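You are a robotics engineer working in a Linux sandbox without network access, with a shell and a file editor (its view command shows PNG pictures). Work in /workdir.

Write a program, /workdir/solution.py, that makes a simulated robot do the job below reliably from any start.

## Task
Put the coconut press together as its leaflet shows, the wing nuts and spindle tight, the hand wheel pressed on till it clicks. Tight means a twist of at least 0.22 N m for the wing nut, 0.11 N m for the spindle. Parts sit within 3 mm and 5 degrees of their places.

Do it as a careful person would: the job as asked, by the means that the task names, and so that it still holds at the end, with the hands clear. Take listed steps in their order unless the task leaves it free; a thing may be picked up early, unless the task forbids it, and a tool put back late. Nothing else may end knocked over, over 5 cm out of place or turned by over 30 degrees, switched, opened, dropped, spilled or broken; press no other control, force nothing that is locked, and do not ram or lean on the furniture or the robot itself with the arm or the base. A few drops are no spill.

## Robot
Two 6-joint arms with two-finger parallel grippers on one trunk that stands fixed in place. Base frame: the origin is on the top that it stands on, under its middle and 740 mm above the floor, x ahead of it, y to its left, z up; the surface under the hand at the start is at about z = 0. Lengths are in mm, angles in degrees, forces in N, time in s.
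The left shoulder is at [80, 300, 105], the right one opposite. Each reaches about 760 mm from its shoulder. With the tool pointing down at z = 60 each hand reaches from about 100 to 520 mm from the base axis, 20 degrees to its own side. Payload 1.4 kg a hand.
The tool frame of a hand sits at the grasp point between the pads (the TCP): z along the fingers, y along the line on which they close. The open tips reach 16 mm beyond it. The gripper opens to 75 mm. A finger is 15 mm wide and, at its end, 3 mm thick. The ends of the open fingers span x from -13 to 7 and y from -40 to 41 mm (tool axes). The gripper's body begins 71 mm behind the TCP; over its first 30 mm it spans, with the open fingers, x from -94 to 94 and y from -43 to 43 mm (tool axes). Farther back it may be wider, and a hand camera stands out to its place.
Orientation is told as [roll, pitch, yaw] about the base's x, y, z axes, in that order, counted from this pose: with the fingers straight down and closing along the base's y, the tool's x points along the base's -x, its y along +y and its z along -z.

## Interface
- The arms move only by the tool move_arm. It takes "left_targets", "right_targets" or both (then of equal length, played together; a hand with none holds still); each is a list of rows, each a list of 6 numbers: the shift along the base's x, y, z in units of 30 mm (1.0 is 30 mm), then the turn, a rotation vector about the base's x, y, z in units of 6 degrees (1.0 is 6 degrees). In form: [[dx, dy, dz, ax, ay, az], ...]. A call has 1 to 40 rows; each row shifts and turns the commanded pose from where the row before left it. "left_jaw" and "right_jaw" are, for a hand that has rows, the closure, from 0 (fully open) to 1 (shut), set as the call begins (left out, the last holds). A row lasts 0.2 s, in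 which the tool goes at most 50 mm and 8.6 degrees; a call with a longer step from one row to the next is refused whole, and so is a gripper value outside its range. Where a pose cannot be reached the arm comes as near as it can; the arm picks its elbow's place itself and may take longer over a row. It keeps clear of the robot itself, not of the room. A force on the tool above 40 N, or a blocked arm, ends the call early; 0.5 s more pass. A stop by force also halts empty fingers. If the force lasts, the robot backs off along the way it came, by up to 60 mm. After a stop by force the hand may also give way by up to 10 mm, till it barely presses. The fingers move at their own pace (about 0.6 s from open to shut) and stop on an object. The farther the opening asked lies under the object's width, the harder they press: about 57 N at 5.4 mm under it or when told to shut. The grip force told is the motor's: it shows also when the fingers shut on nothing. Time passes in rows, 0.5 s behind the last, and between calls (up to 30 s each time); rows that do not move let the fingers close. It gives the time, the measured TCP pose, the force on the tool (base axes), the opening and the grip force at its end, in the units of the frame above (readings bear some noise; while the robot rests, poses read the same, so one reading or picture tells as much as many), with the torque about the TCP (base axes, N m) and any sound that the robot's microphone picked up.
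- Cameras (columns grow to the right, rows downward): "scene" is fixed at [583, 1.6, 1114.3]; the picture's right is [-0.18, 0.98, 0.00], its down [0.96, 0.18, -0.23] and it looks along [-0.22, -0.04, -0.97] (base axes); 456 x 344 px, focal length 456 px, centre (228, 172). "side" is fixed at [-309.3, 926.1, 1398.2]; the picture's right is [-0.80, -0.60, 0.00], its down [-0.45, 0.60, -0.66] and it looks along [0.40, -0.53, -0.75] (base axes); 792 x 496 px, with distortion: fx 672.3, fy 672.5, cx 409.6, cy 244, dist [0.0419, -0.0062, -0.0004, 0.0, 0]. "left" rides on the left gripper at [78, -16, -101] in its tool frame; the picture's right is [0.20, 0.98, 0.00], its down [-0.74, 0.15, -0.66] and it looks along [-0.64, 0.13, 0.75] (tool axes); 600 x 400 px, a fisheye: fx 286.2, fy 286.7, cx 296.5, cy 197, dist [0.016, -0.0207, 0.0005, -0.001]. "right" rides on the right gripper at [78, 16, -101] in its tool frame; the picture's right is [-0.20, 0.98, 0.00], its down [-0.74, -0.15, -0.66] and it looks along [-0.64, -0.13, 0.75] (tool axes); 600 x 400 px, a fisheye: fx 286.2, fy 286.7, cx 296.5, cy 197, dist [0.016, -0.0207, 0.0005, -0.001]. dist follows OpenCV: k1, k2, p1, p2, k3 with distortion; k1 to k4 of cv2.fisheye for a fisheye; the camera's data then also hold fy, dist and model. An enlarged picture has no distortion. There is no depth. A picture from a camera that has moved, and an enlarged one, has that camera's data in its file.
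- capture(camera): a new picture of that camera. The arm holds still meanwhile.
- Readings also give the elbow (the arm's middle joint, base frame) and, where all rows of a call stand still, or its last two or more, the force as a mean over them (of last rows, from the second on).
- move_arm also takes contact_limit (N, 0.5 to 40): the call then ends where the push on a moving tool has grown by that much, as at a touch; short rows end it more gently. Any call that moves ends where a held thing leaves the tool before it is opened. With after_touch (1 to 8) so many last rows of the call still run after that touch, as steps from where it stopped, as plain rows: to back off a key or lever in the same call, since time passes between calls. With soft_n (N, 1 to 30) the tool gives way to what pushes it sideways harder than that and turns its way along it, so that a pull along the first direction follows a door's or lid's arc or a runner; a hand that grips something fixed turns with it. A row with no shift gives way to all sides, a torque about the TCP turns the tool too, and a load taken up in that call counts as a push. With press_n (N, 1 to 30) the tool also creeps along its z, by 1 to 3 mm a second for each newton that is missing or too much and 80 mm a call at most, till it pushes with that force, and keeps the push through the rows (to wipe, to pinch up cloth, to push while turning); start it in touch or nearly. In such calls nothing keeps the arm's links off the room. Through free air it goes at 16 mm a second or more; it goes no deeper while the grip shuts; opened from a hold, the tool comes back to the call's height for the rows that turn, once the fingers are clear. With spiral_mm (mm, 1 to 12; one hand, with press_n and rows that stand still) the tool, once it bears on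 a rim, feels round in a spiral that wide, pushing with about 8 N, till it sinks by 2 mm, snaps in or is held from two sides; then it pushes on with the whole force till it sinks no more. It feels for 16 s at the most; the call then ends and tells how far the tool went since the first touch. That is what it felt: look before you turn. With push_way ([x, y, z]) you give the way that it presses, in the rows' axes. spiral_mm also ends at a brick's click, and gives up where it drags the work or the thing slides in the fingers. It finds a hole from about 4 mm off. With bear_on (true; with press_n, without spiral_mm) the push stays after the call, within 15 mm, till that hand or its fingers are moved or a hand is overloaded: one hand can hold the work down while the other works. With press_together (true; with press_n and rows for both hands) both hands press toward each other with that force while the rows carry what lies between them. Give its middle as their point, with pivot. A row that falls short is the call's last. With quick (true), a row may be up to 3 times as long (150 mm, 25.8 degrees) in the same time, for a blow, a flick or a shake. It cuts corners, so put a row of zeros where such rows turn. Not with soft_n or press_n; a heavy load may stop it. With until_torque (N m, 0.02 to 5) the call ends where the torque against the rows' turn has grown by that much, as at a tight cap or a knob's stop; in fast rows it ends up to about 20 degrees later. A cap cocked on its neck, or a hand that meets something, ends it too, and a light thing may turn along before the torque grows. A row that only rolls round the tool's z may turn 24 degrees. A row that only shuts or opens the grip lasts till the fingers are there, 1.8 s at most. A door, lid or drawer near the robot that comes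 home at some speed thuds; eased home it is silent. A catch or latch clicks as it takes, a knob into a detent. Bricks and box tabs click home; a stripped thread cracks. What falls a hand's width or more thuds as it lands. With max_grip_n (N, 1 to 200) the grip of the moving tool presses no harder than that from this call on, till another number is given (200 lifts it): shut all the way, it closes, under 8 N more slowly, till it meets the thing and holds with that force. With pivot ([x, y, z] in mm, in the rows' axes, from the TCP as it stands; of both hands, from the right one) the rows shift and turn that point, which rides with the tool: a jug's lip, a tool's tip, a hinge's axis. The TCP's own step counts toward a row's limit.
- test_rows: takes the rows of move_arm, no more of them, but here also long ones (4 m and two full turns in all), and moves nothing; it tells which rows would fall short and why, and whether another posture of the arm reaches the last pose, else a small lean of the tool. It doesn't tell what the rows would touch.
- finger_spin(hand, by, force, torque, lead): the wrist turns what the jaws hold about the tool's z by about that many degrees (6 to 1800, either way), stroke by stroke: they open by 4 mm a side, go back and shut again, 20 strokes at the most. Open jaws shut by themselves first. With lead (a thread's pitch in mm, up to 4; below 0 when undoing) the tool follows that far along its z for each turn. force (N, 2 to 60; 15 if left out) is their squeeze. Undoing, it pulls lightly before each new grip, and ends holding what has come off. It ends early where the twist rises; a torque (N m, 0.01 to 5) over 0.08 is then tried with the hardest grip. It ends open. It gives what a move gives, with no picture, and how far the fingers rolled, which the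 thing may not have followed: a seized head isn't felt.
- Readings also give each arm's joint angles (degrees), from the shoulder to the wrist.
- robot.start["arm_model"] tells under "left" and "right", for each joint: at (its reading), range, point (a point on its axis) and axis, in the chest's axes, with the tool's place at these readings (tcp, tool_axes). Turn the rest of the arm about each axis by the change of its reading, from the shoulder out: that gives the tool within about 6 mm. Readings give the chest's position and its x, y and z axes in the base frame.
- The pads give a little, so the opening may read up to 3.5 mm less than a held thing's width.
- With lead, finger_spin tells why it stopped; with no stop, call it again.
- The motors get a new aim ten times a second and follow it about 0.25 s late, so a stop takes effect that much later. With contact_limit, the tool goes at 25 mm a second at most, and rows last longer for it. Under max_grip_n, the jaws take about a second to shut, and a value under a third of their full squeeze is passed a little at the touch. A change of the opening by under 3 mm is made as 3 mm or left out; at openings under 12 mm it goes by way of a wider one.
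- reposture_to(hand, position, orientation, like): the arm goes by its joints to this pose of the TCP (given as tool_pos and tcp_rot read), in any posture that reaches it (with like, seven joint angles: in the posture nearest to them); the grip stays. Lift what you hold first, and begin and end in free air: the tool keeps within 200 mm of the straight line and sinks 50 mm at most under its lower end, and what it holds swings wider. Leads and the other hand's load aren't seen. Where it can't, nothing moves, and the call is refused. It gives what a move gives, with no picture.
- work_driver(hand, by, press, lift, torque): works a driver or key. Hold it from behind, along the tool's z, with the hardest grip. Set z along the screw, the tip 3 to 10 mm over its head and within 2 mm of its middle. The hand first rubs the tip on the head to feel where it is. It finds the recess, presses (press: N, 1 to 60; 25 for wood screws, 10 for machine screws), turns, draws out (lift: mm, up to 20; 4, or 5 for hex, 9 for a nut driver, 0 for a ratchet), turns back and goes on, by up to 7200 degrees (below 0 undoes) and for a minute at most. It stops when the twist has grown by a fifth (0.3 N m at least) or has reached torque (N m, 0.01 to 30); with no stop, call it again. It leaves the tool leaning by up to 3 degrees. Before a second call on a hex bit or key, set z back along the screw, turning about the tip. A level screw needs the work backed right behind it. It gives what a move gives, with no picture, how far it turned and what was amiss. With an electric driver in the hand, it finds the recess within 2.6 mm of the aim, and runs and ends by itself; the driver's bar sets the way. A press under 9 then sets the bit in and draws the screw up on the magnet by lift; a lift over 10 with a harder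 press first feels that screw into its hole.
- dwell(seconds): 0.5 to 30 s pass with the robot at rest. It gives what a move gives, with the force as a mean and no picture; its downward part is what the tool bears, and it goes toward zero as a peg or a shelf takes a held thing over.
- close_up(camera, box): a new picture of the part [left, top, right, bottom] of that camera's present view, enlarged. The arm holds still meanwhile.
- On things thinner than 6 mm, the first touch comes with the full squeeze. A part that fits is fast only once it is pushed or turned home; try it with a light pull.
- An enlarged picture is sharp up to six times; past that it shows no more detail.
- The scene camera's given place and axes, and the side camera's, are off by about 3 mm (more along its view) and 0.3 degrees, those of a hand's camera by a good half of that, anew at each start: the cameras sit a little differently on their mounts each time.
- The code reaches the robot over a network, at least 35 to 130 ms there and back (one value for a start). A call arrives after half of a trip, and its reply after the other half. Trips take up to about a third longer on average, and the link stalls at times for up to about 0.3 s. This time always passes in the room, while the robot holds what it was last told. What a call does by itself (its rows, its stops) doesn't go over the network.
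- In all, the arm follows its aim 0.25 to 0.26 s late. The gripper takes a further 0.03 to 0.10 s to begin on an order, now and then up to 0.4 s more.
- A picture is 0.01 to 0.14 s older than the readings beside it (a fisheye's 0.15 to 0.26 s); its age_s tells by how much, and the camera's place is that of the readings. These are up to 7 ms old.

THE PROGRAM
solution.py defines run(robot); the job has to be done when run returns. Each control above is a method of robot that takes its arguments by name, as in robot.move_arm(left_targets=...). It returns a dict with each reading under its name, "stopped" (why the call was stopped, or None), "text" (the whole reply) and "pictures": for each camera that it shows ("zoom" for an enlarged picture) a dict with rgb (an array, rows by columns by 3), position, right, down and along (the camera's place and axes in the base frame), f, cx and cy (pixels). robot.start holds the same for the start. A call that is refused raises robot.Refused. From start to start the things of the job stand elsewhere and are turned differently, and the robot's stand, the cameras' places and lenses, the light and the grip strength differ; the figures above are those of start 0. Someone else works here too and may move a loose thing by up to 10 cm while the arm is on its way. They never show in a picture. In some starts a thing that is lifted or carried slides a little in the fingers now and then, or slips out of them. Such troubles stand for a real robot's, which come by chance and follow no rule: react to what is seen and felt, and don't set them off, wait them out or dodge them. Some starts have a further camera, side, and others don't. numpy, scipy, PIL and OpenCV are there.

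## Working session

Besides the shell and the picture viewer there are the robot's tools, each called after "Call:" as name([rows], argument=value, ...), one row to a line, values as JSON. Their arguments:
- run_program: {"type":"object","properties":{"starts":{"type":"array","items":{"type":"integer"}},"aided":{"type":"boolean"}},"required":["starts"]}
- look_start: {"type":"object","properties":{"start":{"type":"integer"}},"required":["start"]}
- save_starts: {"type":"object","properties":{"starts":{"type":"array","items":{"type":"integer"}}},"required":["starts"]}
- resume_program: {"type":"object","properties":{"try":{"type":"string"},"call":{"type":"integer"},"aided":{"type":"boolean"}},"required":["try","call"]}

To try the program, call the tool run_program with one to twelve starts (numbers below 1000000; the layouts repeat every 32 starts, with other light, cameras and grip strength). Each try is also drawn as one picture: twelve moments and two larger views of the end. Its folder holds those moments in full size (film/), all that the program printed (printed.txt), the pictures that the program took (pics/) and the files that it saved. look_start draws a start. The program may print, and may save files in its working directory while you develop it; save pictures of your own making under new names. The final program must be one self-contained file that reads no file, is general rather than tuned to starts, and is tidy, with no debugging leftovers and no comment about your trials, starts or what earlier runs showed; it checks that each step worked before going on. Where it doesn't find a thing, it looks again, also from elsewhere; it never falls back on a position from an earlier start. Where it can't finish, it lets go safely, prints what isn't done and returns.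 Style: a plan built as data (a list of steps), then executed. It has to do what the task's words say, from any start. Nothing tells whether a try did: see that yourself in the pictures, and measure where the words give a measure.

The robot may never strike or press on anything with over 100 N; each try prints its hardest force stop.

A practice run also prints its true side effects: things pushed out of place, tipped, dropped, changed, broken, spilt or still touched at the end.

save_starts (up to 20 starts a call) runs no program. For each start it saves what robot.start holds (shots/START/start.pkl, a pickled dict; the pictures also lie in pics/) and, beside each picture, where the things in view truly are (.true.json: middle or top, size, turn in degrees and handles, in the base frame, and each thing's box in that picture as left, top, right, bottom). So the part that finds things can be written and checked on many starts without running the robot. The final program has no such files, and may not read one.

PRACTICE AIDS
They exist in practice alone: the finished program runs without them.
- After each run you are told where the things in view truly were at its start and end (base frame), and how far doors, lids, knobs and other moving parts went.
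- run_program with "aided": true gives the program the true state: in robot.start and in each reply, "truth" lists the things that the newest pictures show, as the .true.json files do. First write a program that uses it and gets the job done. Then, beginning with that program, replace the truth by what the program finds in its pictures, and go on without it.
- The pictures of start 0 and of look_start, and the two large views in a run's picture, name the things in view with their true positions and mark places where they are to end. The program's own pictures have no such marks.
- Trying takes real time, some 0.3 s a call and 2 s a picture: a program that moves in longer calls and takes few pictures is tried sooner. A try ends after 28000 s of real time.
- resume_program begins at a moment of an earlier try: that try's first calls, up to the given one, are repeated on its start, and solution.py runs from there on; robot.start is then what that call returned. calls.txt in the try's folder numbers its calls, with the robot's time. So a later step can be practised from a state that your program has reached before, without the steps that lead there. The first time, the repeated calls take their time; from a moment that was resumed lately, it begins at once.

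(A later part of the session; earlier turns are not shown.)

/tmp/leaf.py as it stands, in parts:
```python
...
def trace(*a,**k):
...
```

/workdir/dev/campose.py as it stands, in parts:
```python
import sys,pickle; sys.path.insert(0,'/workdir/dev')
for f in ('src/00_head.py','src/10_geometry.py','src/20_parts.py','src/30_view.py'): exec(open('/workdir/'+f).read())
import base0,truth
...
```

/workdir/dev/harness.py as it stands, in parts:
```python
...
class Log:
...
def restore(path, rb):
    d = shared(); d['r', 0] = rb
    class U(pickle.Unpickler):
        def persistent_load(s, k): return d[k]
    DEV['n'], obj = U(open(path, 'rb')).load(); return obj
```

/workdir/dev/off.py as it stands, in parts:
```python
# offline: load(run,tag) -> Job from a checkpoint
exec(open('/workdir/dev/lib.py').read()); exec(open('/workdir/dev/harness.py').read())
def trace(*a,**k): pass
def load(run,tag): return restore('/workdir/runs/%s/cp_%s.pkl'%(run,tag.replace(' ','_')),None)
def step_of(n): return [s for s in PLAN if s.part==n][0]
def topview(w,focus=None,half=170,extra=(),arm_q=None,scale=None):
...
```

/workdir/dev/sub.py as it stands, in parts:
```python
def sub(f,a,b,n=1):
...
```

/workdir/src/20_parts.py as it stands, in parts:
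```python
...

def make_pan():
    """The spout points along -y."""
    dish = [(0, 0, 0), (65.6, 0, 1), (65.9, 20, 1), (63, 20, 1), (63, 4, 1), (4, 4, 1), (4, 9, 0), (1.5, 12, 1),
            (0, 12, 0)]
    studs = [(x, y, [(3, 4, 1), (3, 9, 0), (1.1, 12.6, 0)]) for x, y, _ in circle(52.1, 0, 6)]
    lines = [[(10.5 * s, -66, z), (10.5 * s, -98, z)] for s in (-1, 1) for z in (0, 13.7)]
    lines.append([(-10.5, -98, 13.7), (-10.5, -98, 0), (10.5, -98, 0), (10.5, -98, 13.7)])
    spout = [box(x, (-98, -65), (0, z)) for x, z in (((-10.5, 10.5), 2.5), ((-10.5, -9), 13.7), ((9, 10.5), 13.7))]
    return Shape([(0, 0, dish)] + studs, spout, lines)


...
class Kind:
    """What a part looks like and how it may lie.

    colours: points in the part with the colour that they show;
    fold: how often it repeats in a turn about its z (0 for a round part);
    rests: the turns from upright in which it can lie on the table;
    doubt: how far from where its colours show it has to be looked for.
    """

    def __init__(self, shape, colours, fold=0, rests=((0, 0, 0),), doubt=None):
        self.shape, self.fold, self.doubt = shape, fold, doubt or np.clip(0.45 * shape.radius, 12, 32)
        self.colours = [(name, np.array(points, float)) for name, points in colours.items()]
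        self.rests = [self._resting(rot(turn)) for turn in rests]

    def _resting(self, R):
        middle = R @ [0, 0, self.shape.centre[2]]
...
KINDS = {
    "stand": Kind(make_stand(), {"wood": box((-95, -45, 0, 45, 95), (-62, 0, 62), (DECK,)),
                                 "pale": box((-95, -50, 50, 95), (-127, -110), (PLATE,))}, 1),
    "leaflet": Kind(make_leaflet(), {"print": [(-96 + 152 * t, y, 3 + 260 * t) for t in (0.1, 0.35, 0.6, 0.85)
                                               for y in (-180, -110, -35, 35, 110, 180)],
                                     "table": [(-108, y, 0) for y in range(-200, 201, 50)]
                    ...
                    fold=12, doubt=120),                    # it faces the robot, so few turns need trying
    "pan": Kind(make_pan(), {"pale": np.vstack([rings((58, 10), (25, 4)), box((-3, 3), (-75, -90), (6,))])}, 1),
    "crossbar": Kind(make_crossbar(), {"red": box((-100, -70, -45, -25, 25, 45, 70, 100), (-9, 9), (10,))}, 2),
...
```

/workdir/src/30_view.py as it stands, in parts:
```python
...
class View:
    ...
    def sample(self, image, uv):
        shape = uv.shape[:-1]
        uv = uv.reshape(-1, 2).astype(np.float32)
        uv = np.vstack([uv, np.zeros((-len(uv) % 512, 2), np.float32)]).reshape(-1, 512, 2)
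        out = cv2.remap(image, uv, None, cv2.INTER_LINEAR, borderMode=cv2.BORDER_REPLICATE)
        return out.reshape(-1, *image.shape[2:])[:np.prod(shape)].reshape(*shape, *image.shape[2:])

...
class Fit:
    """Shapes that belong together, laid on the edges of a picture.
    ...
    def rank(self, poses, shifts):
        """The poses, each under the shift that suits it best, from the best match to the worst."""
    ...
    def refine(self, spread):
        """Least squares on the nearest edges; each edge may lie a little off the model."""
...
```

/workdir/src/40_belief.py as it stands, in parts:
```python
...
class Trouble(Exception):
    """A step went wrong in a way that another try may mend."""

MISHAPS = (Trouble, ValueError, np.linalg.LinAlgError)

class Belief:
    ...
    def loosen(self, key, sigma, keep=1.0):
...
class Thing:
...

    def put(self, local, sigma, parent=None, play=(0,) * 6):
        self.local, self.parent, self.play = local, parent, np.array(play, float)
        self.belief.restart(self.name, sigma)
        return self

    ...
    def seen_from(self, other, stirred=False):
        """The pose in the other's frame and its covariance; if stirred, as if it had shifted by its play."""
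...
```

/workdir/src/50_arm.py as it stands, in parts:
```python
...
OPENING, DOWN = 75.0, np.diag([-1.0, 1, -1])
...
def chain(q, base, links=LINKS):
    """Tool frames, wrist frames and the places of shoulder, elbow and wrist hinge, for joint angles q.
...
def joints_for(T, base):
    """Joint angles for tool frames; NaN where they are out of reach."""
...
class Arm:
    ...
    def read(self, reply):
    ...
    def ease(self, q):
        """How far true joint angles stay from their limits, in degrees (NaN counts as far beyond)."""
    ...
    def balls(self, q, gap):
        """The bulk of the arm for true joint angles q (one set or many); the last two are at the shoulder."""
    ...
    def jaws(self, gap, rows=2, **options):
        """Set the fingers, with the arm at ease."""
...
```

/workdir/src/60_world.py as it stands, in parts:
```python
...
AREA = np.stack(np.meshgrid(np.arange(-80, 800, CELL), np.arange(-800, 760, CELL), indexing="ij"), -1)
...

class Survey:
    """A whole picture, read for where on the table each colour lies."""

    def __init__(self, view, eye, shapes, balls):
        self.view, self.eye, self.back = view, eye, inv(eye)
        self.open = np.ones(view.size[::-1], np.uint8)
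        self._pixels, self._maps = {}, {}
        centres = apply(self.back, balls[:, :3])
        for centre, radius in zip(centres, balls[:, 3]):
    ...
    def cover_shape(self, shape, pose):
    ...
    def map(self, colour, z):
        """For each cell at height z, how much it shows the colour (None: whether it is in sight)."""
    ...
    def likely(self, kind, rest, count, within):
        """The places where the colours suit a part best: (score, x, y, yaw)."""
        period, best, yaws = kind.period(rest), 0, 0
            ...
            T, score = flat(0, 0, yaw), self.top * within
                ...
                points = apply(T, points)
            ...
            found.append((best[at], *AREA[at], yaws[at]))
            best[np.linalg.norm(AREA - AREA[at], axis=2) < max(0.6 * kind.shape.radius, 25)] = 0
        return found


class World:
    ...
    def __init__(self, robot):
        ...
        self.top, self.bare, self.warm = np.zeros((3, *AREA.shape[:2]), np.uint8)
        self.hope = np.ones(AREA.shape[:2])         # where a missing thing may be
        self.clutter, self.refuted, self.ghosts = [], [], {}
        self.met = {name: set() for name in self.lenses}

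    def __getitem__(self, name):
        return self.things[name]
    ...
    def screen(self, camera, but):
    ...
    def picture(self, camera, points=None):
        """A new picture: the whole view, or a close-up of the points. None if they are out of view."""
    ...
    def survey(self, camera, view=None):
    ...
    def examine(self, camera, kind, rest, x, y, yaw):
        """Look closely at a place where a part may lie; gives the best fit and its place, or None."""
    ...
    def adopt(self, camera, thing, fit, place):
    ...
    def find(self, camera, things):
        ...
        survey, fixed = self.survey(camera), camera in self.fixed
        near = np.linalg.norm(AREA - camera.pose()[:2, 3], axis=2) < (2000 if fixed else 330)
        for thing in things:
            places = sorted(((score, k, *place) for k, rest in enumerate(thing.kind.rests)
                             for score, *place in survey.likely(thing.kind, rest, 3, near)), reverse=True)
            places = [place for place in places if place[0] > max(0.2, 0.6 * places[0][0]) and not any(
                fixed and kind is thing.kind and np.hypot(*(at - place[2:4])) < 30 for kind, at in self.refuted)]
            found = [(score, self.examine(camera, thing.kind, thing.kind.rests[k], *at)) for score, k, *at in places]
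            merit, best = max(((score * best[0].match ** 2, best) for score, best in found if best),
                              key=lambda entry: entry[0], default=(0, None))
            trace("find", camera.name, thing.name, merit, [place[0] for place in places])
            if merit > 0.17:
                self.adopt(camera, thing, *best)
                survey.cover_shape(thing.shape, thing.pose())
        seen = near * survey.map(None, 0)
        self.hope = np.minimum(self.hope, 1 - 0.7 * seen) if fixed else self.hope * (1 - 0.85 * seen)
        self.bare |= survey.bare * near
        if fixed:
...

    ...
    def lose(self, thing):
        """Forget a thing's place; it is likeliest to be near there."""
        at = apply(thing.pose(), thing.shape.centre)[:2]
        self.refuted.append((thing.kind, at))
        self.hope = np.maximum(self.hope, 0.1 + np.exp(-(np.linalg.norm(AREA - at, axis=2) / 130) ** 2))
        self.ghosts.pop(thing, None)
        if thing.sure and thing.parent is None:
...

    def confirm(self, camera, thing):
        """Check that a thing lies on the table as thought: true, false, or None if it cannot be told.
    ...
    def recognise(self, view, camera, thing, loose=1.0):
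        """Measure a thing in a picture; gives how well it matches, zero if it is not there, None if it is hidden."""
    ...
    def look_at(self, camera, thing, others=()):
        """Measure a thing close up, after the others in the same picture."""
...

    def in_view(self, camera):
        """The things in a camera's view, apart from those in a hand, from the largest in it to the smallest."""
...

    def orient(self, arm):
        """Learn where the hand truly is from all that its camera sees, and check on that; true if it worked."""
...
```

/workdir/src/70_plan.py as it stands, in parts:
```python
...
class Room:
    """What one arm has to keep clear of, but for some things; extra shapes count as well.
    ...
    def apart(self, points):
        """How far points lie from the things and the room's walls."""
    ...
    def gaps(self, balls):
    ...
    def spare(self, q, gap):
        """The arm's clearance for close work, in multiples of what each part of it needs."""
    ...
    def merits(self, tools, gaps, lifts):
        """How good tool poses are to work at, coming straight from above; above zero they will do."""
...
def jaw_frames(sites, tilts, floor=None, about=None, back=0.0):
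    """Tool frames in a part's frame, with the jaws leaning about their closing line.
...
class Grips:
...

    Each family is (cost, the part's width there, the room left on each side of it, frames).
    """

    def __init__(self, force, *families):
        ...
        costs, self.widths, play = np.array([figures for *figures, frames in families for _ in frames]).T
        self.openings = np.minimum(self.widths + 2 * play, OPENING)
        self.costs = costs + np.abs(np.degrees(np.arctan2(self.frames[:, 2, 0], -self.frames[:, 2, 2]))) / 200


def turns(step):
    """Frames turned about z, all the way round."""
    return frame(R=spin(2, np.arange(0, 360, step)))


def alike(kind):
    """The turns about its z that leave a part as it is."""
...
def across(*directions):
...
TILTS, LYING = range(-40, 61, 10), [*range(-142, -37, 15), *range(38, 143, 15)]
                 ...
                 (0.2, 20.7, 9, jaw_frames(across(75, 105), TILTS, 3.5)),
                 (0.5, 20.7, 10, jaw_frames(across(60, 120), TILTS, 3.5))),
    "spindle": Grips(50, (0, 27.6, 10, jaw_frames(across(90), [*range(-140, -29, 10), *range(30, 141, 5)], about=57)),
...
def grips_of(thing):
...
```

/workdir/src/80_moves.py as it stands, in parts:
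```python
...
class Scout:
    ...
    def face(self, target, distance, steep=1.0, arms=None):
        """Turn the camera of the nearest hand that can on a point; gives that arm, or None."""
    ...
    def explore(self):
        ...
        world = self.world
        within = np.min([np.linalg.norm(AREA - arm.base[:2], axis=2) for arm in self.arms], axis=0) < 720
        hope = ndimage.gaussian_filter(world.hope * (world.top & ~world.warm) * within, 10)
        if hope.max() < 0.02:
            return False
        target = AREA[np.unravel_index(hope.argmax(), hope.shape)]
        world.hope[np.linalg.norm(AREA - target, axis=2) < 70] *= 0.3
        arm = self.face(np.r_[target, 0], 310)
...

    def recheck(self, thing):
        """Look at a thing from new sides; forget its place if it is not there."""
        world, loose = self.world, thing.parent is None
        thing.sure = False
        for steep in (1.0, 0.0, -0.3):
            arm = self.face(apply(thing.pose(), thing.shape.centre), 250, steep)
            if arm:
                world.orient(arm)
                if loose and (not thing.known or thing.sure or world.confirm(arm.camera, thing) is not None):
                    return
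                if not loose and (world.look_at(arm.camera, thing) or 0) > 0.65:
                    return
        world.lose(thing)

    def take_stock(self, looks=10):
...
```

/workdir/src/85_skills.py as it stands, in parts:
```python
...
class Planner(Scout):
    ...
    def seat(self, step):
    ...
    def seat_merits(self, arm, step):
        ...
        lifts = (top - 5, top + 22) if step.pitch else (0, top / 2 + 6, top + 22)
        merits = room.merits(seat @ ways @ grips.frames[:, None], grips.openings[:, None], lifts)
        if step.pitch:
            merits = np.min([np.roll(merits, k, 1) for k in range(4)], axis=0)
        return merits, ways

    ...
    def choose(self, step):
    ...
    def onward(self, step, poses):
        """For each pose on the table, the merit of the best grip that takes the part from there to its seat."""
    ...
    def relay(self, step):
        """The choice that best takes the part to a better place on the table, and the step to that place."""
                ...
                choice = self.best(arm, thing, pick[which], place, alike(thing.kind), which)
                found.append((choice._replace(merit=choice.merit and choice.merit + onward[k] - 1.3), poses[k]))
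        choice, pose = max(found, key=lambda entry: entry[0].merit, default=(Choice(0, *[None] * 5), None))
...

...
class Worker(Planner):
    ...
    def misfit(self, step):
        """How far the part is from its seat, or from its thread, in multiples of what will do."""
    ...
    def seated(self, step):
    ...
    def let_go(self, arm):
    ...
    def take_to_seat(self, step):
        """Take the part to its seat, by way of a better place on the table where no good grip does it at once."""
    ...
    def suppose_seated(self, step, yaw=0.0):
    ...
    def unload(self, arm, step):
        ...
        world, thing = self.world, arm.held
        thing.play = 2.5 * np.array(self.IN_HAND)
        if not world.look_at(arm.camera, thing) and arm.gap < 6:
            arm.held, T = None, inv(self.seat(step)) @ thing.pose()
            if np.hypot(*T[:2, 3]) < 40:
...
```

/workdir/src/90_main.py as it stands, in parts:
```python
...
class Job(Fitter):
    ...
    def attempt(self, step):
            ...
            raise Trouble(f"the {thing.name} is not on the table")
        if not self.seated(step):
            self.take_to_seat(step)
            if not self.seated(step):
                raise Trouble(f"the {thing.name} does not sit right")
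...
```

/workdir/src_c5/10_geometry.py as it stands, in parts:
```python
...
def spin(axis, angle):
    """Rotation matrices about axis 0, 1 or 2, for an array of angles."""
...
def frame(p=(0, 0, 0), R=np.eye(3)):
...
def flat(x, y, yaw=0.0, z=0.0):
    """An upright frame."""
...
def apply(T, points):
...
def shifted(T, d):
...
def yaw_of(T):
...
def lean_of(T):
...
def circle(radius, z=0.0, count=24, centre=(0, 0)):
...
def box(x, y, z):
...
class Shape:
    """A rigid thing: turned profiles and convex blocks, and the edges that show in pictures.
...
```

```bash
cd /workdir && cat dev/sub.py && cat src/10_geometry.py | sed -n 1,214p
```

```text
def sub(f,a,b,n=1):
    f='/workdir/src/'+f if '/' not in f else f
    s=open(f).read(); assert s.count(a)>=1,(f,a); open(f,'w').write(s.replace(a,b,n))
# ---------------------------------------------------------------- geometry (mm, degrees)

X, Y, Z = np.eye(3)


def unit(v):
    return v / (np.linalg.norm(v, axis=-1, keepdims=True) + 1e-12)


def rot(vector):
    """Rotation matrix of a rotation vector in degrees."""
    return cv2.Rodrigues(np.radians(np.asarray(vector, float)))[0]


def rotvec(R):
    v = np.array([R[2, 1] - R[1, 2], R[0, 2] - R[2, 0], R[1, 0] - R[0, 1]]) / 2
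    sine = np.linalg.norm(v)
    return v / (sine + 1e-15) * np.degrees(np.arctan2(sine, (np.trace(R[:3, :3]) - 1) / 2))


def spin(axis, angle):
    """Rotation matrices about axis 0, 1 or 2, for an array of angles."""
    angle = np.radians(angle)
    i, j = (axis + 1) % 3, (axis + 2) % 3
    R = np.zeros(np.shape(angle) + (3, 3))
    R[..., axis, axis] = 1
    R[..., i, i] = R[..., j, j] = np.cos(angle)
    R[..., j, i] = np.sin(angle)
    R[..., i, j] = -R[..., j, i]
    return R


def frame(p=(0, 0, 0), R=np.eye(3)):
    T = np.zeros(np.broadcast_shapes(np.shape(p)[:-1], R.shape[:-2]) + (4, 4))
    T[..., :3, :3], T[..., :3, 3], T[..., 3, 3] = R, p, 1
    return T


def flat(x, y, yaw=0.0, z=0.0):
    """An upright frame."""
    return frame((x, y, z), rot(Z * yaw))


def inv(T):
    return np.linalg.inv(T)


def apply(T, points):
    return np.asarray(points) @ T[:3, :3].T + T[:3, 3]


def nudge(T, d):
    """T shifted by d[:3] and turned about its own origin by d[3:], both in the outer axes."""
    return frame(T[:3, 3] + d[:3], rot(d[3:]) @ T[:3, :3])


def shifted(T, d):
    return frame(T[..., :3, 3] + d, T[..., :3, :3])


def between(A, B):
    """The nudge that takes A to B."""
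    return np.r_[B[:3, 3] - A[:3, 3], rotvec(B[:3, :3] @ A[:3, :3].T)]


def yaw_of(T):
    return np.degrees(np.arctan2(T[1, 0], T[0, 0]))


def lean_of(T):
    return np.degrees(np.arccos(np.clip(T[2, 2], -1, 1)))


def wrap(angle, period=360.0):
    return (angle + period / 2) % period - period / 2


def circle(radius, z=0.0, count=24, centre=(0, 0)):
    a = np.arange(count) * 2 * np.pi / count
    return np.c_[centre[0] + radius * np.cos(a), centre[1] + radius * np.sin(a), np.full(count, z)]


def box(x, y, z):
    return np.array([(a, b, c) for a in x for b in y for c in z], float)


class Shape:
    """A rigid thing: turned profiles and convex blocks, and the edges that show in pictures.

    A profile is (x, y, [(r, z, sharp), ...]), listed outward, upward and then inward.
    Lines are chains of points along sharp edges. Bends are chains with the normals of the
    faces beside them; like a profile's corners that are not sharp, they show only as silhouettes.
    """
    STEP, NEAR = 1.0, 64.0

    def __init__(self, lathes=(), blocks=(), lines=(), bends=()):
        self.lathes, self.blocks = lathes, [np.array(b, float) for b in blocks]
        self.planes = [np.unique(ConvexHull(b).equations.round(5), axis=0) for b in self.blocks]
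        self.cones = np.array([(x, y, *a[:2], *b[:2]) for x, y, profile in lathes
                               for a, b in zip(profile, profile[1:])], float).reshape(-1, 6)
        chains = [(line, 0, 0) for line in lines] + list(bends)
        for x, y, profile in lathes:
            ways = np.diff(np.array(profile, float)[:, :2], axis=0)
            for k, (r, z, sharp) in enumerate(profile):
                out = circle(1, 0, max(12, int(2 * np.pi * r / self.STEP)))
                out = np.vstack([out, out[:1]])
                if sharp:
                    chains.append((r * out + (x, y, z), 0, 0))
                elif 0 < k < len(ways) and np.linalg.det(ways[k - 1:k + 1]) > 0:
                    chains.append((r * out + (x, y, z), *(dz * out - dr * Z for dr, dz in ways[k - 1:k + 1])))
        rows = np.vstack([np.zeros((0, 13))] + [self._sample(k, *chain) for k, chain in enumerate(chains)])
        self.points, self.ways, self.before, self.after = np.split(rows[:, :12], 4, axis=1)
        self.edge, self.chains = rows[:, 12].astype(int), len(chains)
        self.pieces = self.blocks + [np.vstack([circle(r, z, 16, (x, y)) for r, z, _ in profile])
                                     for x, y, profile in lathes]
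        corners = np.vstack(self.pieces)
        self.corners = corners[ConvexHull(corners).vertices]
        self.low, self.high = corners.min(0), corners.max(0)
        self.centre = (self.low + self.high) / 2
        self.radius = np.linalg.norm(corners - self.centre, axis=1).max()

    def _sample(self, number, chain, before, after):
        """Evenly spaced points of a chain, each with its direction, the normals and the chain's number."""
        chain = np.array(chain, float)
        steps = np.diff(chain, axis=0)
        run = np.r_[0, np.cumsum(np.linalg.norm(steps, axis=1))]
        count = max(1, round(run[-1] / self.STEP))
        at = np.interp((np.arange(count) + 0.5) / count * run[-1], run, np.arange(len(chain)))
        k = at.astype(int)
        return np.c_[chain[k] + (at - k)[:, None] * steps[k], unit(steps[k]), (before + 0 * chain)[k],
                     (after + 0 * chain)[k], np.full(count, number)]

    def skin(self):
        """Points spread over the surface."""
        rims = [circle(r, z, int(r / 2) + 4, (x, y)) for x, y, r0, z0, r1, z1 in self.cones
                for r, z in np.linspace((r0, z0), (r1, z1), int(np.hypot(r1 - r0, z1 - z0) / 14) + 2)]
        skin = np.vstack([self.corners, self.points[::6]] + rims)
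        return skin[np.unique(np.round(skin / 7), axis=0, return_index=True)[1]]

    def sections(self):
        return [self._section(profile) for _, _, profile in self.lathes]

    def _section(self, profile):
        """Distances from a profile, on a grid of half millimetres."""
        points = np.array(profile, float)[:, :2]
        if points[-1, 0] == 0:
            points = np.vstack([points, (0, points[0, 1])])
        low = np.array([0, points[:, 1].min() - self.NEAR])
        solid = np.zeros((2 * (points.max(0) + self.NEAR - low)).astype(int)[::-1] + 1, np.uint8)
        cv2.fillPoly(solid, [np.round(2 * (points - low)).astype(np.int32)], 1)
        return low[1], ndimage.distance_transform_edt(solid == 0).T / 2

    def distance(self, points):
        """How far points lie from the solid; beyond NEAR it may be too little."""
        far = np.linalg.norm(points - points.clip(self.low, self.high), axis=1)
        near = far < self.NEAR
        p = points[near]
        found = [(p @ planes[:, :3].T + planes[:, 3]).max(1) for planes in self.planes]
        for (x, y, _), (floor, grid) in zip(self.lathes, self.sections):
            r, z = np.hypot(p[:, 0] - x, p[:, 1] - y), p[:, 2] - floor
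            found.append(grid[(2 * r + 0.5).astype(int).clip(0, grid.shape[0] - 1),
                              (2 * z + 0.5).astype(int).clip(0, grid.shape[1] - 1)])
        far[near] = np.maximum(far[near], np.min(found, axis=0))
        return far

    def outline(self, eye):
        """Points, directions and edge numbers of the edges and silhouettes for this eye point."""
        sight = eye - self.points
        shown = (self.before * sight).sum(1) * (self.after * sight).sum(1) <= 0
        rows = [np.c_[self.points[shown], self.ways[shown], np.zeros((shown.sum(), 6)), self.edge[shown]]]
        for k, (x, y, r0, z0, r1, z1) in enumerate(self.cones):
            if z1 - z0 < 1.5:
                continue
            c = (r0 + (r1 - r0) / (z1 - z0) * (eye[2] - z0)) / (np.hypot(eye[0] - x, eye[1] - y) + 1e-9)
            for side in (0, 1) if abs(c) < 0.98 else ():
                a = np.arctan2(eye[1] - y, eye[0] - x) + (2 * side - 1) * np.arccos(c)
                ends = [(x + r * np.cos(a), y + r * np.sin(a), z) for r, z in ((r0, z0), (r1, z1))]
                rows.append(self._sample(self.chains + 2 * k + side, ends, 0, 0))
        rows = np.vstack(rows)
        return rows[:, :3], rows[:, 3:6], rows[:, 12].astype(int)

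    def hides(self, points, eye, start=1.2):
        """Which points does this solid hide from the eye?"""
        way = eye - points
        length = np.linalg.norm(way, axis=1)
        way = way / length[:, None]
        hidden = np.zeros(len(points), bool)
        near = np.linalg.norm(np.cross(self.centre - points, way), axis=1) < self.radius + 1
        if not near.any():
            return hidden
        p, w, length = points[near], way[near], length[near, None]
        hit = np.zeros(len(p), bool)
        with np.errstate(all="ignore"):
            for planes in self.planes:
                height, rate = p @ planes[:, :3].T + planes[:, 3] + 0.15, w @ planes[:, :3].T
                t = -height / rate
                enter = np.where(rate < 0, t, start).max(1).clip(start)
                hit |= enter < np.where(rate >= 0, t, length).min(1)
            if len(self.cones):
                x, y, r0, z0, r1, z1 = self.cones.T
                z1 = np.where(z1 == z0, z0 + 0.02, z1)
                slope = (r1 - r0) / (z1 - z0)
                px, py = p[:, :1] - x, p[:, 1:2] - y
                r, dr = r0 - 0.15 * np.sign(z1 - z0) + slope * (p[:, 2:] - z0), slope * w[:, 2:]
                a = w[:, :1] ** 2 + w[:, 1:2] ** 2 - dr ** 2
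                b = px * w[:, :1] + py * w[:, 1:2] - r * dr
                root = np.sqrt(b * b - a * (px ** 2 + py ** 2 - r ** 2))
                for t in ((-b - root) / a, (-b + root) / a):
                    share = (p[:, 2:] + t * w[:, 2:] - z0) / (z1 - z0)
                    hit |= ((t > start) & (t < length) & (share >= 0) & (share <= 1)).any(1)
        hidden[near] = hit
        return hidden
```

```bash
cd /workdir && cp -r src src_c8
cat > /tmp/e.py <<'E'
exec(open('/workdir/dev/sub.py').read())
# empty sample
sub('30_view.py','np.zeros((-len(uv) % 512, 2), np.float32)','np.zeros((512 - len(uv) % 512, 2), np.float32)')
sub('40_belief.py','MISHAPS = (Trouble, ValueError, np.linalg.LinAlgError)','MISHAPS = (Trouble, ValueError, IndexError, RuntimeError, cv2.error)')
# the spout as a sign
sub('20_parts.py','''def make_pan():
    """The spout points along -y."""
    dish =''','''def spout_pieces():
    """The blocks and lines of the pan's spout, which points along -y."""
    lines = [[(10.5 * s, -66, z), (10.5 * s, -98, z)] for s in (-1, 1) for z in (0, 13.7)]
    lines.append([(-10.5, -98, 13.7), (-10.5, -98, 0), (10.5, -98, 0), (10.5, -98, 13.7)])
    sides = (((-10.5, 10.5), 2.5), ((-10.5, -9), 13.7), ((9, 10.5), 13.7))
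    return [box(x, (-98, -65), (0, z)) for x, z in sides], lines


def make_pan():
    dish =''')
sub('20_parts.py','''    lines = [[(10.5 * s, -66, z), (10.5 * s, -98, z)] for s in (-1, 1) for z in (0, 13.7)]
    lines.append([(-10.5, -98, 13.7), (-10.5, -98, 0), (10.5, -98, 0), (10.5, -98, 13.7)])
    spout = [box(x, (-98, -65), (0, z)) for x, z in (((-10.5, 10.5), 2.5), ((-10.5, -9), 13.7), ((9, 10.5), 13.7))]
    return Shape([(0, 0, dish)] + studs, spout, lines)''','''    return Shape([(0, 0, dish)] + studs, *spout_pieces())''')
sub('20_parts.py','''    doubt: how far from where its colours show it has to be looked for.
''','''    doubt: how far from where its colours show it has to be looked for;
    sign: the one small piece, if any, by which its turn is told.
''')
sub('20_parts.py','''rests=((0, 0, 0),), doubt=None):
        self.shape, self.fold, self.doubt = shape, fold, doubt or np.clip(0.45 * shape.radius, 12, 32)
''','''rests=((0, 0, 0),), doubt=None, sign=None):
        self.shape, self.fold, self.sign = shape, fold, sign
        self.doubt = doubt or np.clip(0.45 * shape.radius, 12, 32)
''')
sub('20_parts.py','''box((-3, 3), (-75, -90), (6,))])}, 1),''','''box((-3, 3), (-75, -90), (6,))])}, 1,
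                sign=Shape([], *spout_pieces())),''')
sub('60_world.py','''    def in_view(self, camera):''','''    def read_sign(self, camera, thing):
        """See which way a part's sign points, and take that as its turn; false if the sign is not seen."""
        sign = thing.kind.sign
        view = self.picture(camera, apply(thing.pose(), circle(np.abs(sign.corners).max(), 0, 12)))
        if not (view and self.recognise(view, camera, thing)):
            return False
        pose = thing.seen_from(camera)[0]
        fit = Fit(view, [(sign, frame())], pose, self.screen(camera, ()))
        for fit.pose in fit.rank(pose @ turns(3), box(*[(-1.5, 0, 1.5)] * 2, (0,)) @ pose[:3, :3].T)[:1]:
            fit.refine(np.eye(6))
        turn = yaw_of(inv(pose) @ fit.pose)
        trace("sign", camera.name, fit.match, fit.share, fit.count, turn, fit=fit)
        if fit.match < 0.6 or fit.share < 0.5:
            return False
        if abs(turn) > 5:
            thing.local = thing.local @ flat(0, 0, turn)
            self.belief.loosen(thing.name, [0.3, 0.3, 0, 0, 0, 2])
            self.recognise(view, camera, thing)
        return True

    def in_view(self, camera):''')
sub('70_plan.py','''def turns(step):
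    """Frames turned about z, all the way round."""
    return frame(R=spin(2, np.arange(0, 360, step)))


''','')
sub('10_geometry.py','''def inv(T):''','''def turns(step):
    """Frames turned about z, all the way round."""
    return frame(R=spin(2, np.arange(0, 360, step)))


def inv(T):''')
sub('80_moves.py','''    def recheck(self, thing):
        """Look at a thing from new sides; forget its place if it is not there."""
        world, loose = self.world, thing.parent is None
        thing.sure = False
        for steep in (1.0, 0.0, -0.3):
            arm = self.face(apply(thing.pose(), thing.shape.centre), 250, steep)
            if arm:
                world.orient(arm)
                if loose and (not thing.known or thing.sure or world.confirm(arm.camera, thing) is not None):
                    return
                if not loose and (world.look_at(arm.camera, thing) or 0) > 0.65:
                    return
        world.lose(thing)
''','''    def sights(self, point):
        """Hands' cameras that are turned on a point, each time from a new side."""
        for steep in (1.0, 0.0, -0.3):
            arm = self.face(point, 250, steep)
            if arm:
                self.world.orient(arm)
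                yield arm.camera

    def recheck(self, thing):
        """Look at a thing from new sides; forget its place if it is not there."""
        world, loose = self.world, thing.parent is None
        thing.sure = False
        for camera in self.sights(thing.middle()):
            if loose and (not thing.known or thing.sure or world.confirm(camera, thing) is not None):
                return
            if not loose and (world.look_at(camera, thing) or 0) > 0.65:
                return
        world.lose(thing)

    def check_turn(self, thing):
        """Make sure which way a part with a sign points."""
        cameras = itertools.chain(self.world.fixed, self.sights(thing.middle()))
        if thing.kind.sign and not any(self.world.read_sign(camera, thing) for camera in cameras):
            raise Trouble(f"it cannot be seen which way the {thing.name} points")
''')
sub('40_belief.py','''    def put(self, local''','''    def middle(self):
        return apply(self.pose(), self.shape.centre)

    def put(self, local''')
sub('90_main.py','''        if not self.seated(step):
            self.take_to_seat(step)
            if not self.seated(step):''','''        self.check_turn(thing)
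        if not self.seated(step):
            self.take_to_seat(step)
            self.check_turn(thing)
            if not self.seated(step):''')
# wing-tip grip
sub('70_plan.py','''    Each family is (cost, the part's width there, the room left on each side of it, frames).
''','''    Each family is (cost, the part's width there, the room left on each side of it, frames).
    A cost of 1 marks those that only serve to move the part to a better place on the table.
''')
sub('70_plan.py','''        self.openings = np.minimum(self.widths + 2 * play, OPENING)
''','''        self.openings, self.firm = np.minimum(self.widths + 2 * play, OPENING), costs < 1
''')
sub('70_plan.py','''jaw_frames(across(60, 120), TILTS, 3.5))),''','''jaw_frames(across(60, 120), TILTS, 3.5)),
                 (1, 43.6, 8, jaw_frames(across(0), range(-40, 81, 10), about=19))),''')
sub('85_skills.py','''        merits = room.merits(seat @ ways @ grips.frames[:, None], grips.openings[:, None], lifts)
''','''        merits = room.merits(seat @ ways @ grips.frames[:, None], grips.openings[:, None], lifts)
        merits[~grips.firm] = -1
''')
sub('85_skills.py','''                found.append((choice._replace(merit=choice.merit and choice.merit + onward[k] - 1.3), poses[k]))''',
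'''                merit = choice.merit and max(choice.merit + onward[k] - 1.3, (choice.merit + onward[k]) / 20)
                found.append((choice._replace(merit=merit), poses[k]))''')
# slips
sub('85_skills.py','''        thing.play = 2.5 * np.array(self.IN_HAND)
        if not world.look_at(arm.camera, thing) and arm.gap < 6:
''','''        arm.jaws(None)
        thing.play = 2.5 * np.array(self.IN_HAND)
        if arm.gap > 1.5:
            world.look_at(arm.camera, thing)
        if arm.gap <= 1.5:
''')
# search
sub('60_world.py','''        self.hope = np.ones(AREA.shape[:2])         # where a missing thing may be
        self.clutter, self.refuted, self.ghosts = [], [], {}
''','''        self.hope = np.ones(AREA.shape[:2])         # where a missing thing may be
        self.odd = np.zeros(AREA.shape[:2], bool)   # where something unknown was seen
        self.trust = {(camera, kind): self.hope.copy() for camera in self.fixed for kind in KINDS.values()}
        self.clutter, self.ghosts = [], {}
''')
sub('60_world.py','''            places = sorted(((score, k, *place) for k, rest in enumerate(thing.kind.rests)
                             for score, *place in survey.likely(thing.kind, rest, 3, near)), reverse=True)
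            places = [place for place in places if place[0] > max(0.2, 0.6 * places[0][0]) and not any(
                fixed and kind is thing.kind and np.hypot(*(at - place[2:4])) < 30 for kind, at in self.refuted)]
            found = [(score, self.examine(camera, thing.kind, thing.kind.rests[k], *at)) for score, k, *at in places]
            merit, best = max(((score * best[0].match ** 2, best) for score, best in found if best),
                              key=lambda entry: entry[0], default=(0, None))
            trace("find", camera.name, thing.name, merit, [place[0] for place in places])
            if merit > 0.17:
                self.adopt(camera, thing, *best)
                survey.cover_shape(thing.shape, thing.pose())
        seen = near * survey.map(None, 0)
        self.hope = np.minimum(self.hope, 1 - 0.7 * seen) if fixed else self.hope * (1 - 0.85 * seen)
''','''            trust = self.trust.get((camera, thing.kind), near * 1.0)
            places = sorted(((score, k, *place) for k, rest in enumerate(thing.kind.rests)
                             for score, *place in survey.likely(thing.kind, rest, 3, trust)), reverse=True)
            places = [place for place in places if place[0] > max(0.17, 0.6 * places[0][0])]
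            found = [(score, self.examine(camera, thing.kind, thing.kind.rests[k], *at)) for score, k, *at in places]
            merit, best = max(((score * best[0].match ** 2, best) for score, best in found if best),
                              key=lambda entry: entry[0], default=(0, None))
            trace("find", camera.name, thing.name, merit, [place[0] for place in places])
            if merit > 0.17:
                self.adopt(camera, thing, *best)
                survey.cover_shape(thing.shape, thing.pose())
            for place in places if not thing.known else ():
                trust[around(place[2:4]) < 25] *= 0.7
        seen, plain = near * survey.map(None, 0), near * survey.map("table", 0)
        self.hope = np.minimum(self.hope, 1 - 0.93 * plain) if fixed else self.hope * (1 - 0.7 * seen - 0.25 * plain)
        self.odd |= ndimage.binary_opening(seen - plain > 0.6) & ndimage.binary_fill_holes(survey.bare)
''')
sub('60_world.py','''        near = np.linalg.norm(AREA - camera.pose()[:2, 3], axis=2) < (2000 if fixed else 330)''','''        near = around(camera.pose()[:2, 3]) < (2000 if fixed else 330)''')
sub('60_world.py','''            best[np.linalg.norm(AREA - AREA[at], axis=2) <''','''            best[around(AREA[at]) <''')
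sub('60_world.py','''class Survey:''','''def around(place):
    """How far each cell of the table lies from a place."""
    return np.linalg.norm(AREA - place[:2], axis=2)


class Survey:''')
sub('60_world.py','''        at = apply(thing.pose(), thing.shape.centre)[:2]
        self.refuted.append((thing.kind, at))
        self.hope = np.maximum(self.hope, 0.1 + np.exp(-(np.linalg.norm(AREA - at, axis=2) / 130) ** 2))
''','''        at = thing.middle()
        for camera in self.fixed:
            self.trust[camera, thing.kind] = np.where(around(at) < 30, 0.5, 1) * self.trust[camera, thing.kind] ** 0.7
        self.hope = np.maximum(self.hope, 0.05 + np.exp(-(around(at) / 130) ** 2))
''')
sub('80_moves.py','''        within = np.min([np.linalg.norm(AREA - arm.base[:2], axis=2) for arm in self.arms], axis=0) < 720
        hope = ndimage.gaussian_filter(world.hope * (world.top & ~world.warm) * within, 10)
''','''        within = np.min([around(arm.base) for arm in self.arms], axis=0) < 720
        free = Room(world, self.arms[0]).apart(np.insert(AREA, 2, 5, 2).reshape(-1, 3)).reshape(within.shape) > 5
        hope = ndimage.gaussian_filter(world.hope * (1 + 6 * world.odd) * (world.top & ~world.warm) * within * free, 10)
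''')
sub('80_moves.py','''np.linalg.norm(AREA - target, axis=2) < 70''','''around(target) < 70''')
E
python3 /tmp/e.py && python3 -c "
import numpy as np; print(issubclass(np.linalg.LinAlgError,ValueError))
from scipy.spatial import QhullError; print(QhullError.__mro__)"; grep -n "around" src/*.py | head -20
```

```text
True
(<class 'scipy.spatial._qhull.QhullError'>, <class 'RuntimeError'>, <class 'Exception'>, <class 'BaseException'>, <class 'object'>)
src/20_parts.py:118:        """The coloured points of the part lying at rest, and points of the table around it."""
src/60_world.py:10:def around(place):
src/60_world.py:94:            best[around(AREA[at]) < max(0.6 * kind.shape.radius, 25)] = 0
src/60_world.py:208:        near = around(camera.pose()[:2, 3]) < (2000 if fixed else 330)
src/60_world.py:222:                trust[around(place[2:4]) < 25] *= 0.7
src/60_world.py:253:            self.trust[camera, thing.kind] = np.where(around(at) < 30, 0.5, 1) * self.trust[camera, thing.kind] ** 0.7
src/60_world.py:254:        self.hope = np.maximum(self.hope, 0.05 + np.exp(-(around(at) / 130) ** 2))
src/60_world.py:357:                trace("around", arm.name, thing.name, fit.match, fit.share, fit.count, between(thing.seen_from(arm.camera)[0], fit.pose), fit=fit)
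src/80_moves.py:99:        within = np.min([around(arm.base) for arm in self.arms], axis=0) < 720
src/80_moves.py:105:        world.hope[around(target) < 70] *= 0.3
src/85_skills.py:174:            around = [world[name] for name in (step.support, *step.beside)]
src/85_skills.py:176:            world.look(arm.camera, around, points)
src/85_skills.py:178:                world.look(camera, [*around, thing], points)
```

```bash
cd /workdir && cat > /tmp/e.py <<'E'
exec(open('/workdir/dev/sub.py').read())
import re
for f in ('60_world.py','80_moves.py'):
    s=open('/workdir/src/'+f).read(); s=re.sub(r'\baround\(', 'distance_from(', s); open('/workdir/src/'+f,'w').write(s)
sub('60_world.py','''        self.trust = {(camera, kind): self.hope.copy() for camera in self.fixed for kind in KINDS.values()}
''','''        self.vain = collections.defaultdict(list)   # where each camera has looked for each thing in vain
''')
sub('60_world.py','''            trust = self.trust.get((camera, thing.kind), near * 1.0)
''','''            trust = near * 0.7 ** sum(distance_from(at) < 25 for at in self.vain[camera, thing])
''')
sub('60_world.py','''            for place in places if not thing.known else ():
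                trust[distance_from(place[2:4]) < 25] *= 0.7
''','''            elif fixed:
                self.vain[camera, thing] += [place[2:4] for place in places]
''')
sub('60_world.py','''            self.trust[camera, thing.kind] = np.where(distance_from(at) < 30, 0.5, 1) * self.trust[camera, thing.kind] ** 0.7
''','''            self.vain[camera, thing] = [at] * 2
''')
sub('85_skills.py','''        thing.play = 2.5 * np.array(self.IN_HAND)
        if arm.gap > 1.5:
            world.look_at(arm.camera, thing)
        if arm.gap <= 1.5:
            arm.held, T = None, inv(self.seat(step)) @ thing.pose()
            if np.hypot(*T[:2, 3]) < 40:
                self.suppose_seated(step, yaw_of(T))
            else:
                world.lose(thing)
            self.let_go(arm)
        elif self.seated(step) or self.misfit(step) < 1:
''','''        if arm.gap < 1.5:
            arm.held, T = None, inv(self.seat(step)) @ thing.pose()
            if np.hypot(*T[:2, 3]) < 40:
                self.suppose_seated(step, yaw_of(T))
            else:
                world.lose(thing)
            return self.let_go(arm)
        thing.play = 2.5 * np.array(self.IN_HAND)
        world.look_at(arm.camera, thing)
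        if self.seated(step) or self.misfit(step) < 1:
''')
sub('/workdir/dev/harness.py','''obj = U(open(path, 'rb')).load(); return obj''','''obj = U(open(path, 'rb')).load()
    W = obj.world
    if not hasattr(W, 'vain'): W.vain = collections.defaultdict(list); W.odd = np.zeros(AREA.shape[:2], bool)
    return obj''')
E
python3 /tmp/e.py; cat src/00_head.py; cat > /tmp/a.py <<'E'
exec(open('/workdir/dev/off.py').read())
for run in ('031_start56','031_start64'):
    w=load(run,'first nut'); st=step_of('first nut'); t=time.time()
    c=w.choose(st); f,rel=w.relay(st); print(run,c.merit,f.merit,f.width,f.grip is not None and lean_of(DOWN@f.grip[:3,:3]),rel.offset[:3,3] if f.merit else None,time.time()-t)
E
python3 /tmp/a.py; df -h /workdir | tail -1
```

```text
import collections
import copy
import functools
import itertools

import cv2
import numpy as np
from scipy import ndimage
from scipy.sparse.csgraph import dijkstra
from scipy.spatial import ConvexHull

031_start56 0.0 0 None False None 0.5327956676483154
031_start64 0.0 2.045 43.6 40.00000000000001 [200. -64.   0.] 0.6103441715240479
/dev/vda        252G   16G   66G  20% /
```

```bash
cd /workdir && cat > /tmp/a.py <<'E'
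exec(open('/workdir/dev/off.py').read())
w=load('031_start56','first nut'); W=w.world; th=W['first nut']; arm=w.arms[1]; g=grips_of(th)
print(th.pose()[:3,3],yaw_of(th.pose()),arm.bias,arm.base)
room=Room(W,arm,(th,),[(th.shape,th.pose())],True); ex=[]
for k in np.flatnonzero(~g.firm):
    for like in alike(th.kind):
        T=th.pose()@like@g.frames[k]; q=joints_for(shifted(T,np.outer((0,22,55),Z)),arm.base)
        if not np.isnan(q).any():
            b=arm.balls(q[0],g.openings[k])[:-2]; gp=room.gaps(b); need=np.interp(b[:,3],(2,8,20,46),(1.6,4,7,12)); i=(gp/need).argmin()
            print(k,round(lean_of(DOWN@T[:3,:3])),q[0].round(),arm.ease(q).round(1),room.spare(q,g.openings[k]).round(2),b[i].round())
cv2.imwrite('/tmp/m.png',topview(w,th.pose()[:3,3],230))
E
python3 /tmp/a.py
```

```text
[ 149.11 -314.5     0.12] 73.22247889309953 [-0.93  0.18  0.14 -4.55 -2.6   1.36] [  59.8 -300.1  105. ]
55 40 [-14.  18. 130.  73.  -2.   2.] [10.8  5.5 -2.4] [1.45 4.38 4.59] [ 264. -306.   19.   12.]
55 40 [151. -24. 168.  75.   8.  -9.] [ -8.2  -8.2 -13.5] [-5.37 -5.37 -5.37] [  96. -335.   27.    5.]
56 30 [-14.   7. 134.  69.  -2.   3.] [14.7  9.   0.7] [1.63 4.11 4.78] [ 141. -294.  164.   20.]
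56 30 [144. -45. 167.  87.   9. -16.] [-13.2 -13.2 -19.5] [-5.37 -5.37 -5.01] [  98. -335.   35.    5.]
57 20 [-13.  -5. 139.  65.  -1.   3.] [18.1 12.1  3.6] [-0.72  2.29  4.58] [ 117. -287.  159.   20.]
57 20 [115. -64. 163.  95.  15. -47.] [-18.5 -18.5 -20.8] [-5.37 -5.01 -4.83] [ 101. -336.   42.    5.]
58 10 [-13. -17. 144.  63.  -1.   4.] [18.2 14.7  6.3] [-2.66  0.37  3.93] [  94. -280.  150.   20.]
58 10 [  19.  -72.  159.   85.    6. -145.] [-28.3 -28.3 -28.3] [-4.83 -4.68 -4.47] [  97. -337.   56.    7.]
59 0 [-12. -30. 149.  61.   0.   5.] [10.8 10.8  8.6] [-4.5  -1.82  2.7 ] [  70. -273.  141.    8.]
59 0 [  -2.  -58.  156.   81.    0. -166.] [-48.9 -48.9 -48.9] [-4.47 -4.47 -4.47] [  75. -333.   74.    9.]
60 10 [-10. -43. 153.  61.   1.   7.] [3.1 3.1 3.1] [-4.5  -3.97  0.55] [  96. -289.  136.    8.]
60 10 [  -8.  -43.  153.   80.   -2. -171.] [-54.7 -54.7 -54.7] [-4.47 -4.47 -3.94] [  85. -336.   85.    9.]
61 20 [ -7. -58. 156.  62.   3.   9.] [-4.7 -4.7 -4.7] [-4.5  -4.5  -1.75] [  91. -291.  131.    8.]
61 20 [ -10.  -29.  148.   81.   -2. -174.] [-57.4 -57.4 -57.4] [-4.41 -4.41 -1.27] [  85. -338.  112.   12.]
62 30 [  0. -74. 159.  66.   8.  15.] [-12.2 -12.2 -12.2] [-4.5  -4.5  -4.21] [  99. -299.  138.    8.]
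62 30 [ -12.  -16.  144.   82.   -2. -176.] [-59.1 -59.1 -59.1] [-2.57 -2.01  1.32] [ 101. -343.  120.   12.]
63 40 [ 34. -85. 161.  76.  30.  43.] [-18.6 -18.6 -18.6] [-4.5 -4.5 -4.5] [  80. -294.  127.    8.]
63 40 [ -13.   -4.  139.   85.   -3. -177.] [-60.2 -60.2 -60.2] [0.81 1.4  4.22] [ 119. -349.  125.   12.]
64 50 [128. -46. 166. 104.  26. 156.] [-36.2 -36.2 -36.2] [-4.51 -4.5  -4.5 ] [  88. -296.  129.   32.]
64 50 [ -13.    7.  134.   88.   -3. -178.] [-61.1 -61.1 -61.1] [-0.74  1.27  4.78] [ 283. -372.   31.   20.]
65 60 [147. -23. 168.  94.  14. 172.] [-52.2 -52.2 -52.2] [-4.68 -4.54 -4.5 ] [ 101. -338.   38.    7.]
65 60 [ -14.   18.  129.   92.   -3. -178.] [-61.8 -61.8 -61.8] [-2.09 -0.79  2.23] [ 283. -372.    5.   20.]
66 70 [152.  -1. 167.  83.  11. 176.] [-56.7 -56.7 -56.7] [-7.31 -4.83 -4.5 ] [  16. -256.  -21.    8.]
66 70 [ -14.   29.  125.   97.   -3. -179.] [-62.4 -62.4 -62.4] [-7.32 -2.51 -0.01] [ 283. -373.  -21.    8.]
67 80 [154.  20. 165.  75.   9. 178.] [-59. -59. -59.] [-13.44  -7.94  -4.83] [  24. -259.  -46.    8.]
67 80 [ -14.   38.  121.  101.   -3. -180.] [-62.9 -62.9 -62.9] [-13.44  -7.94  -1.18] [ 274. -370.  -46.    8.]
```

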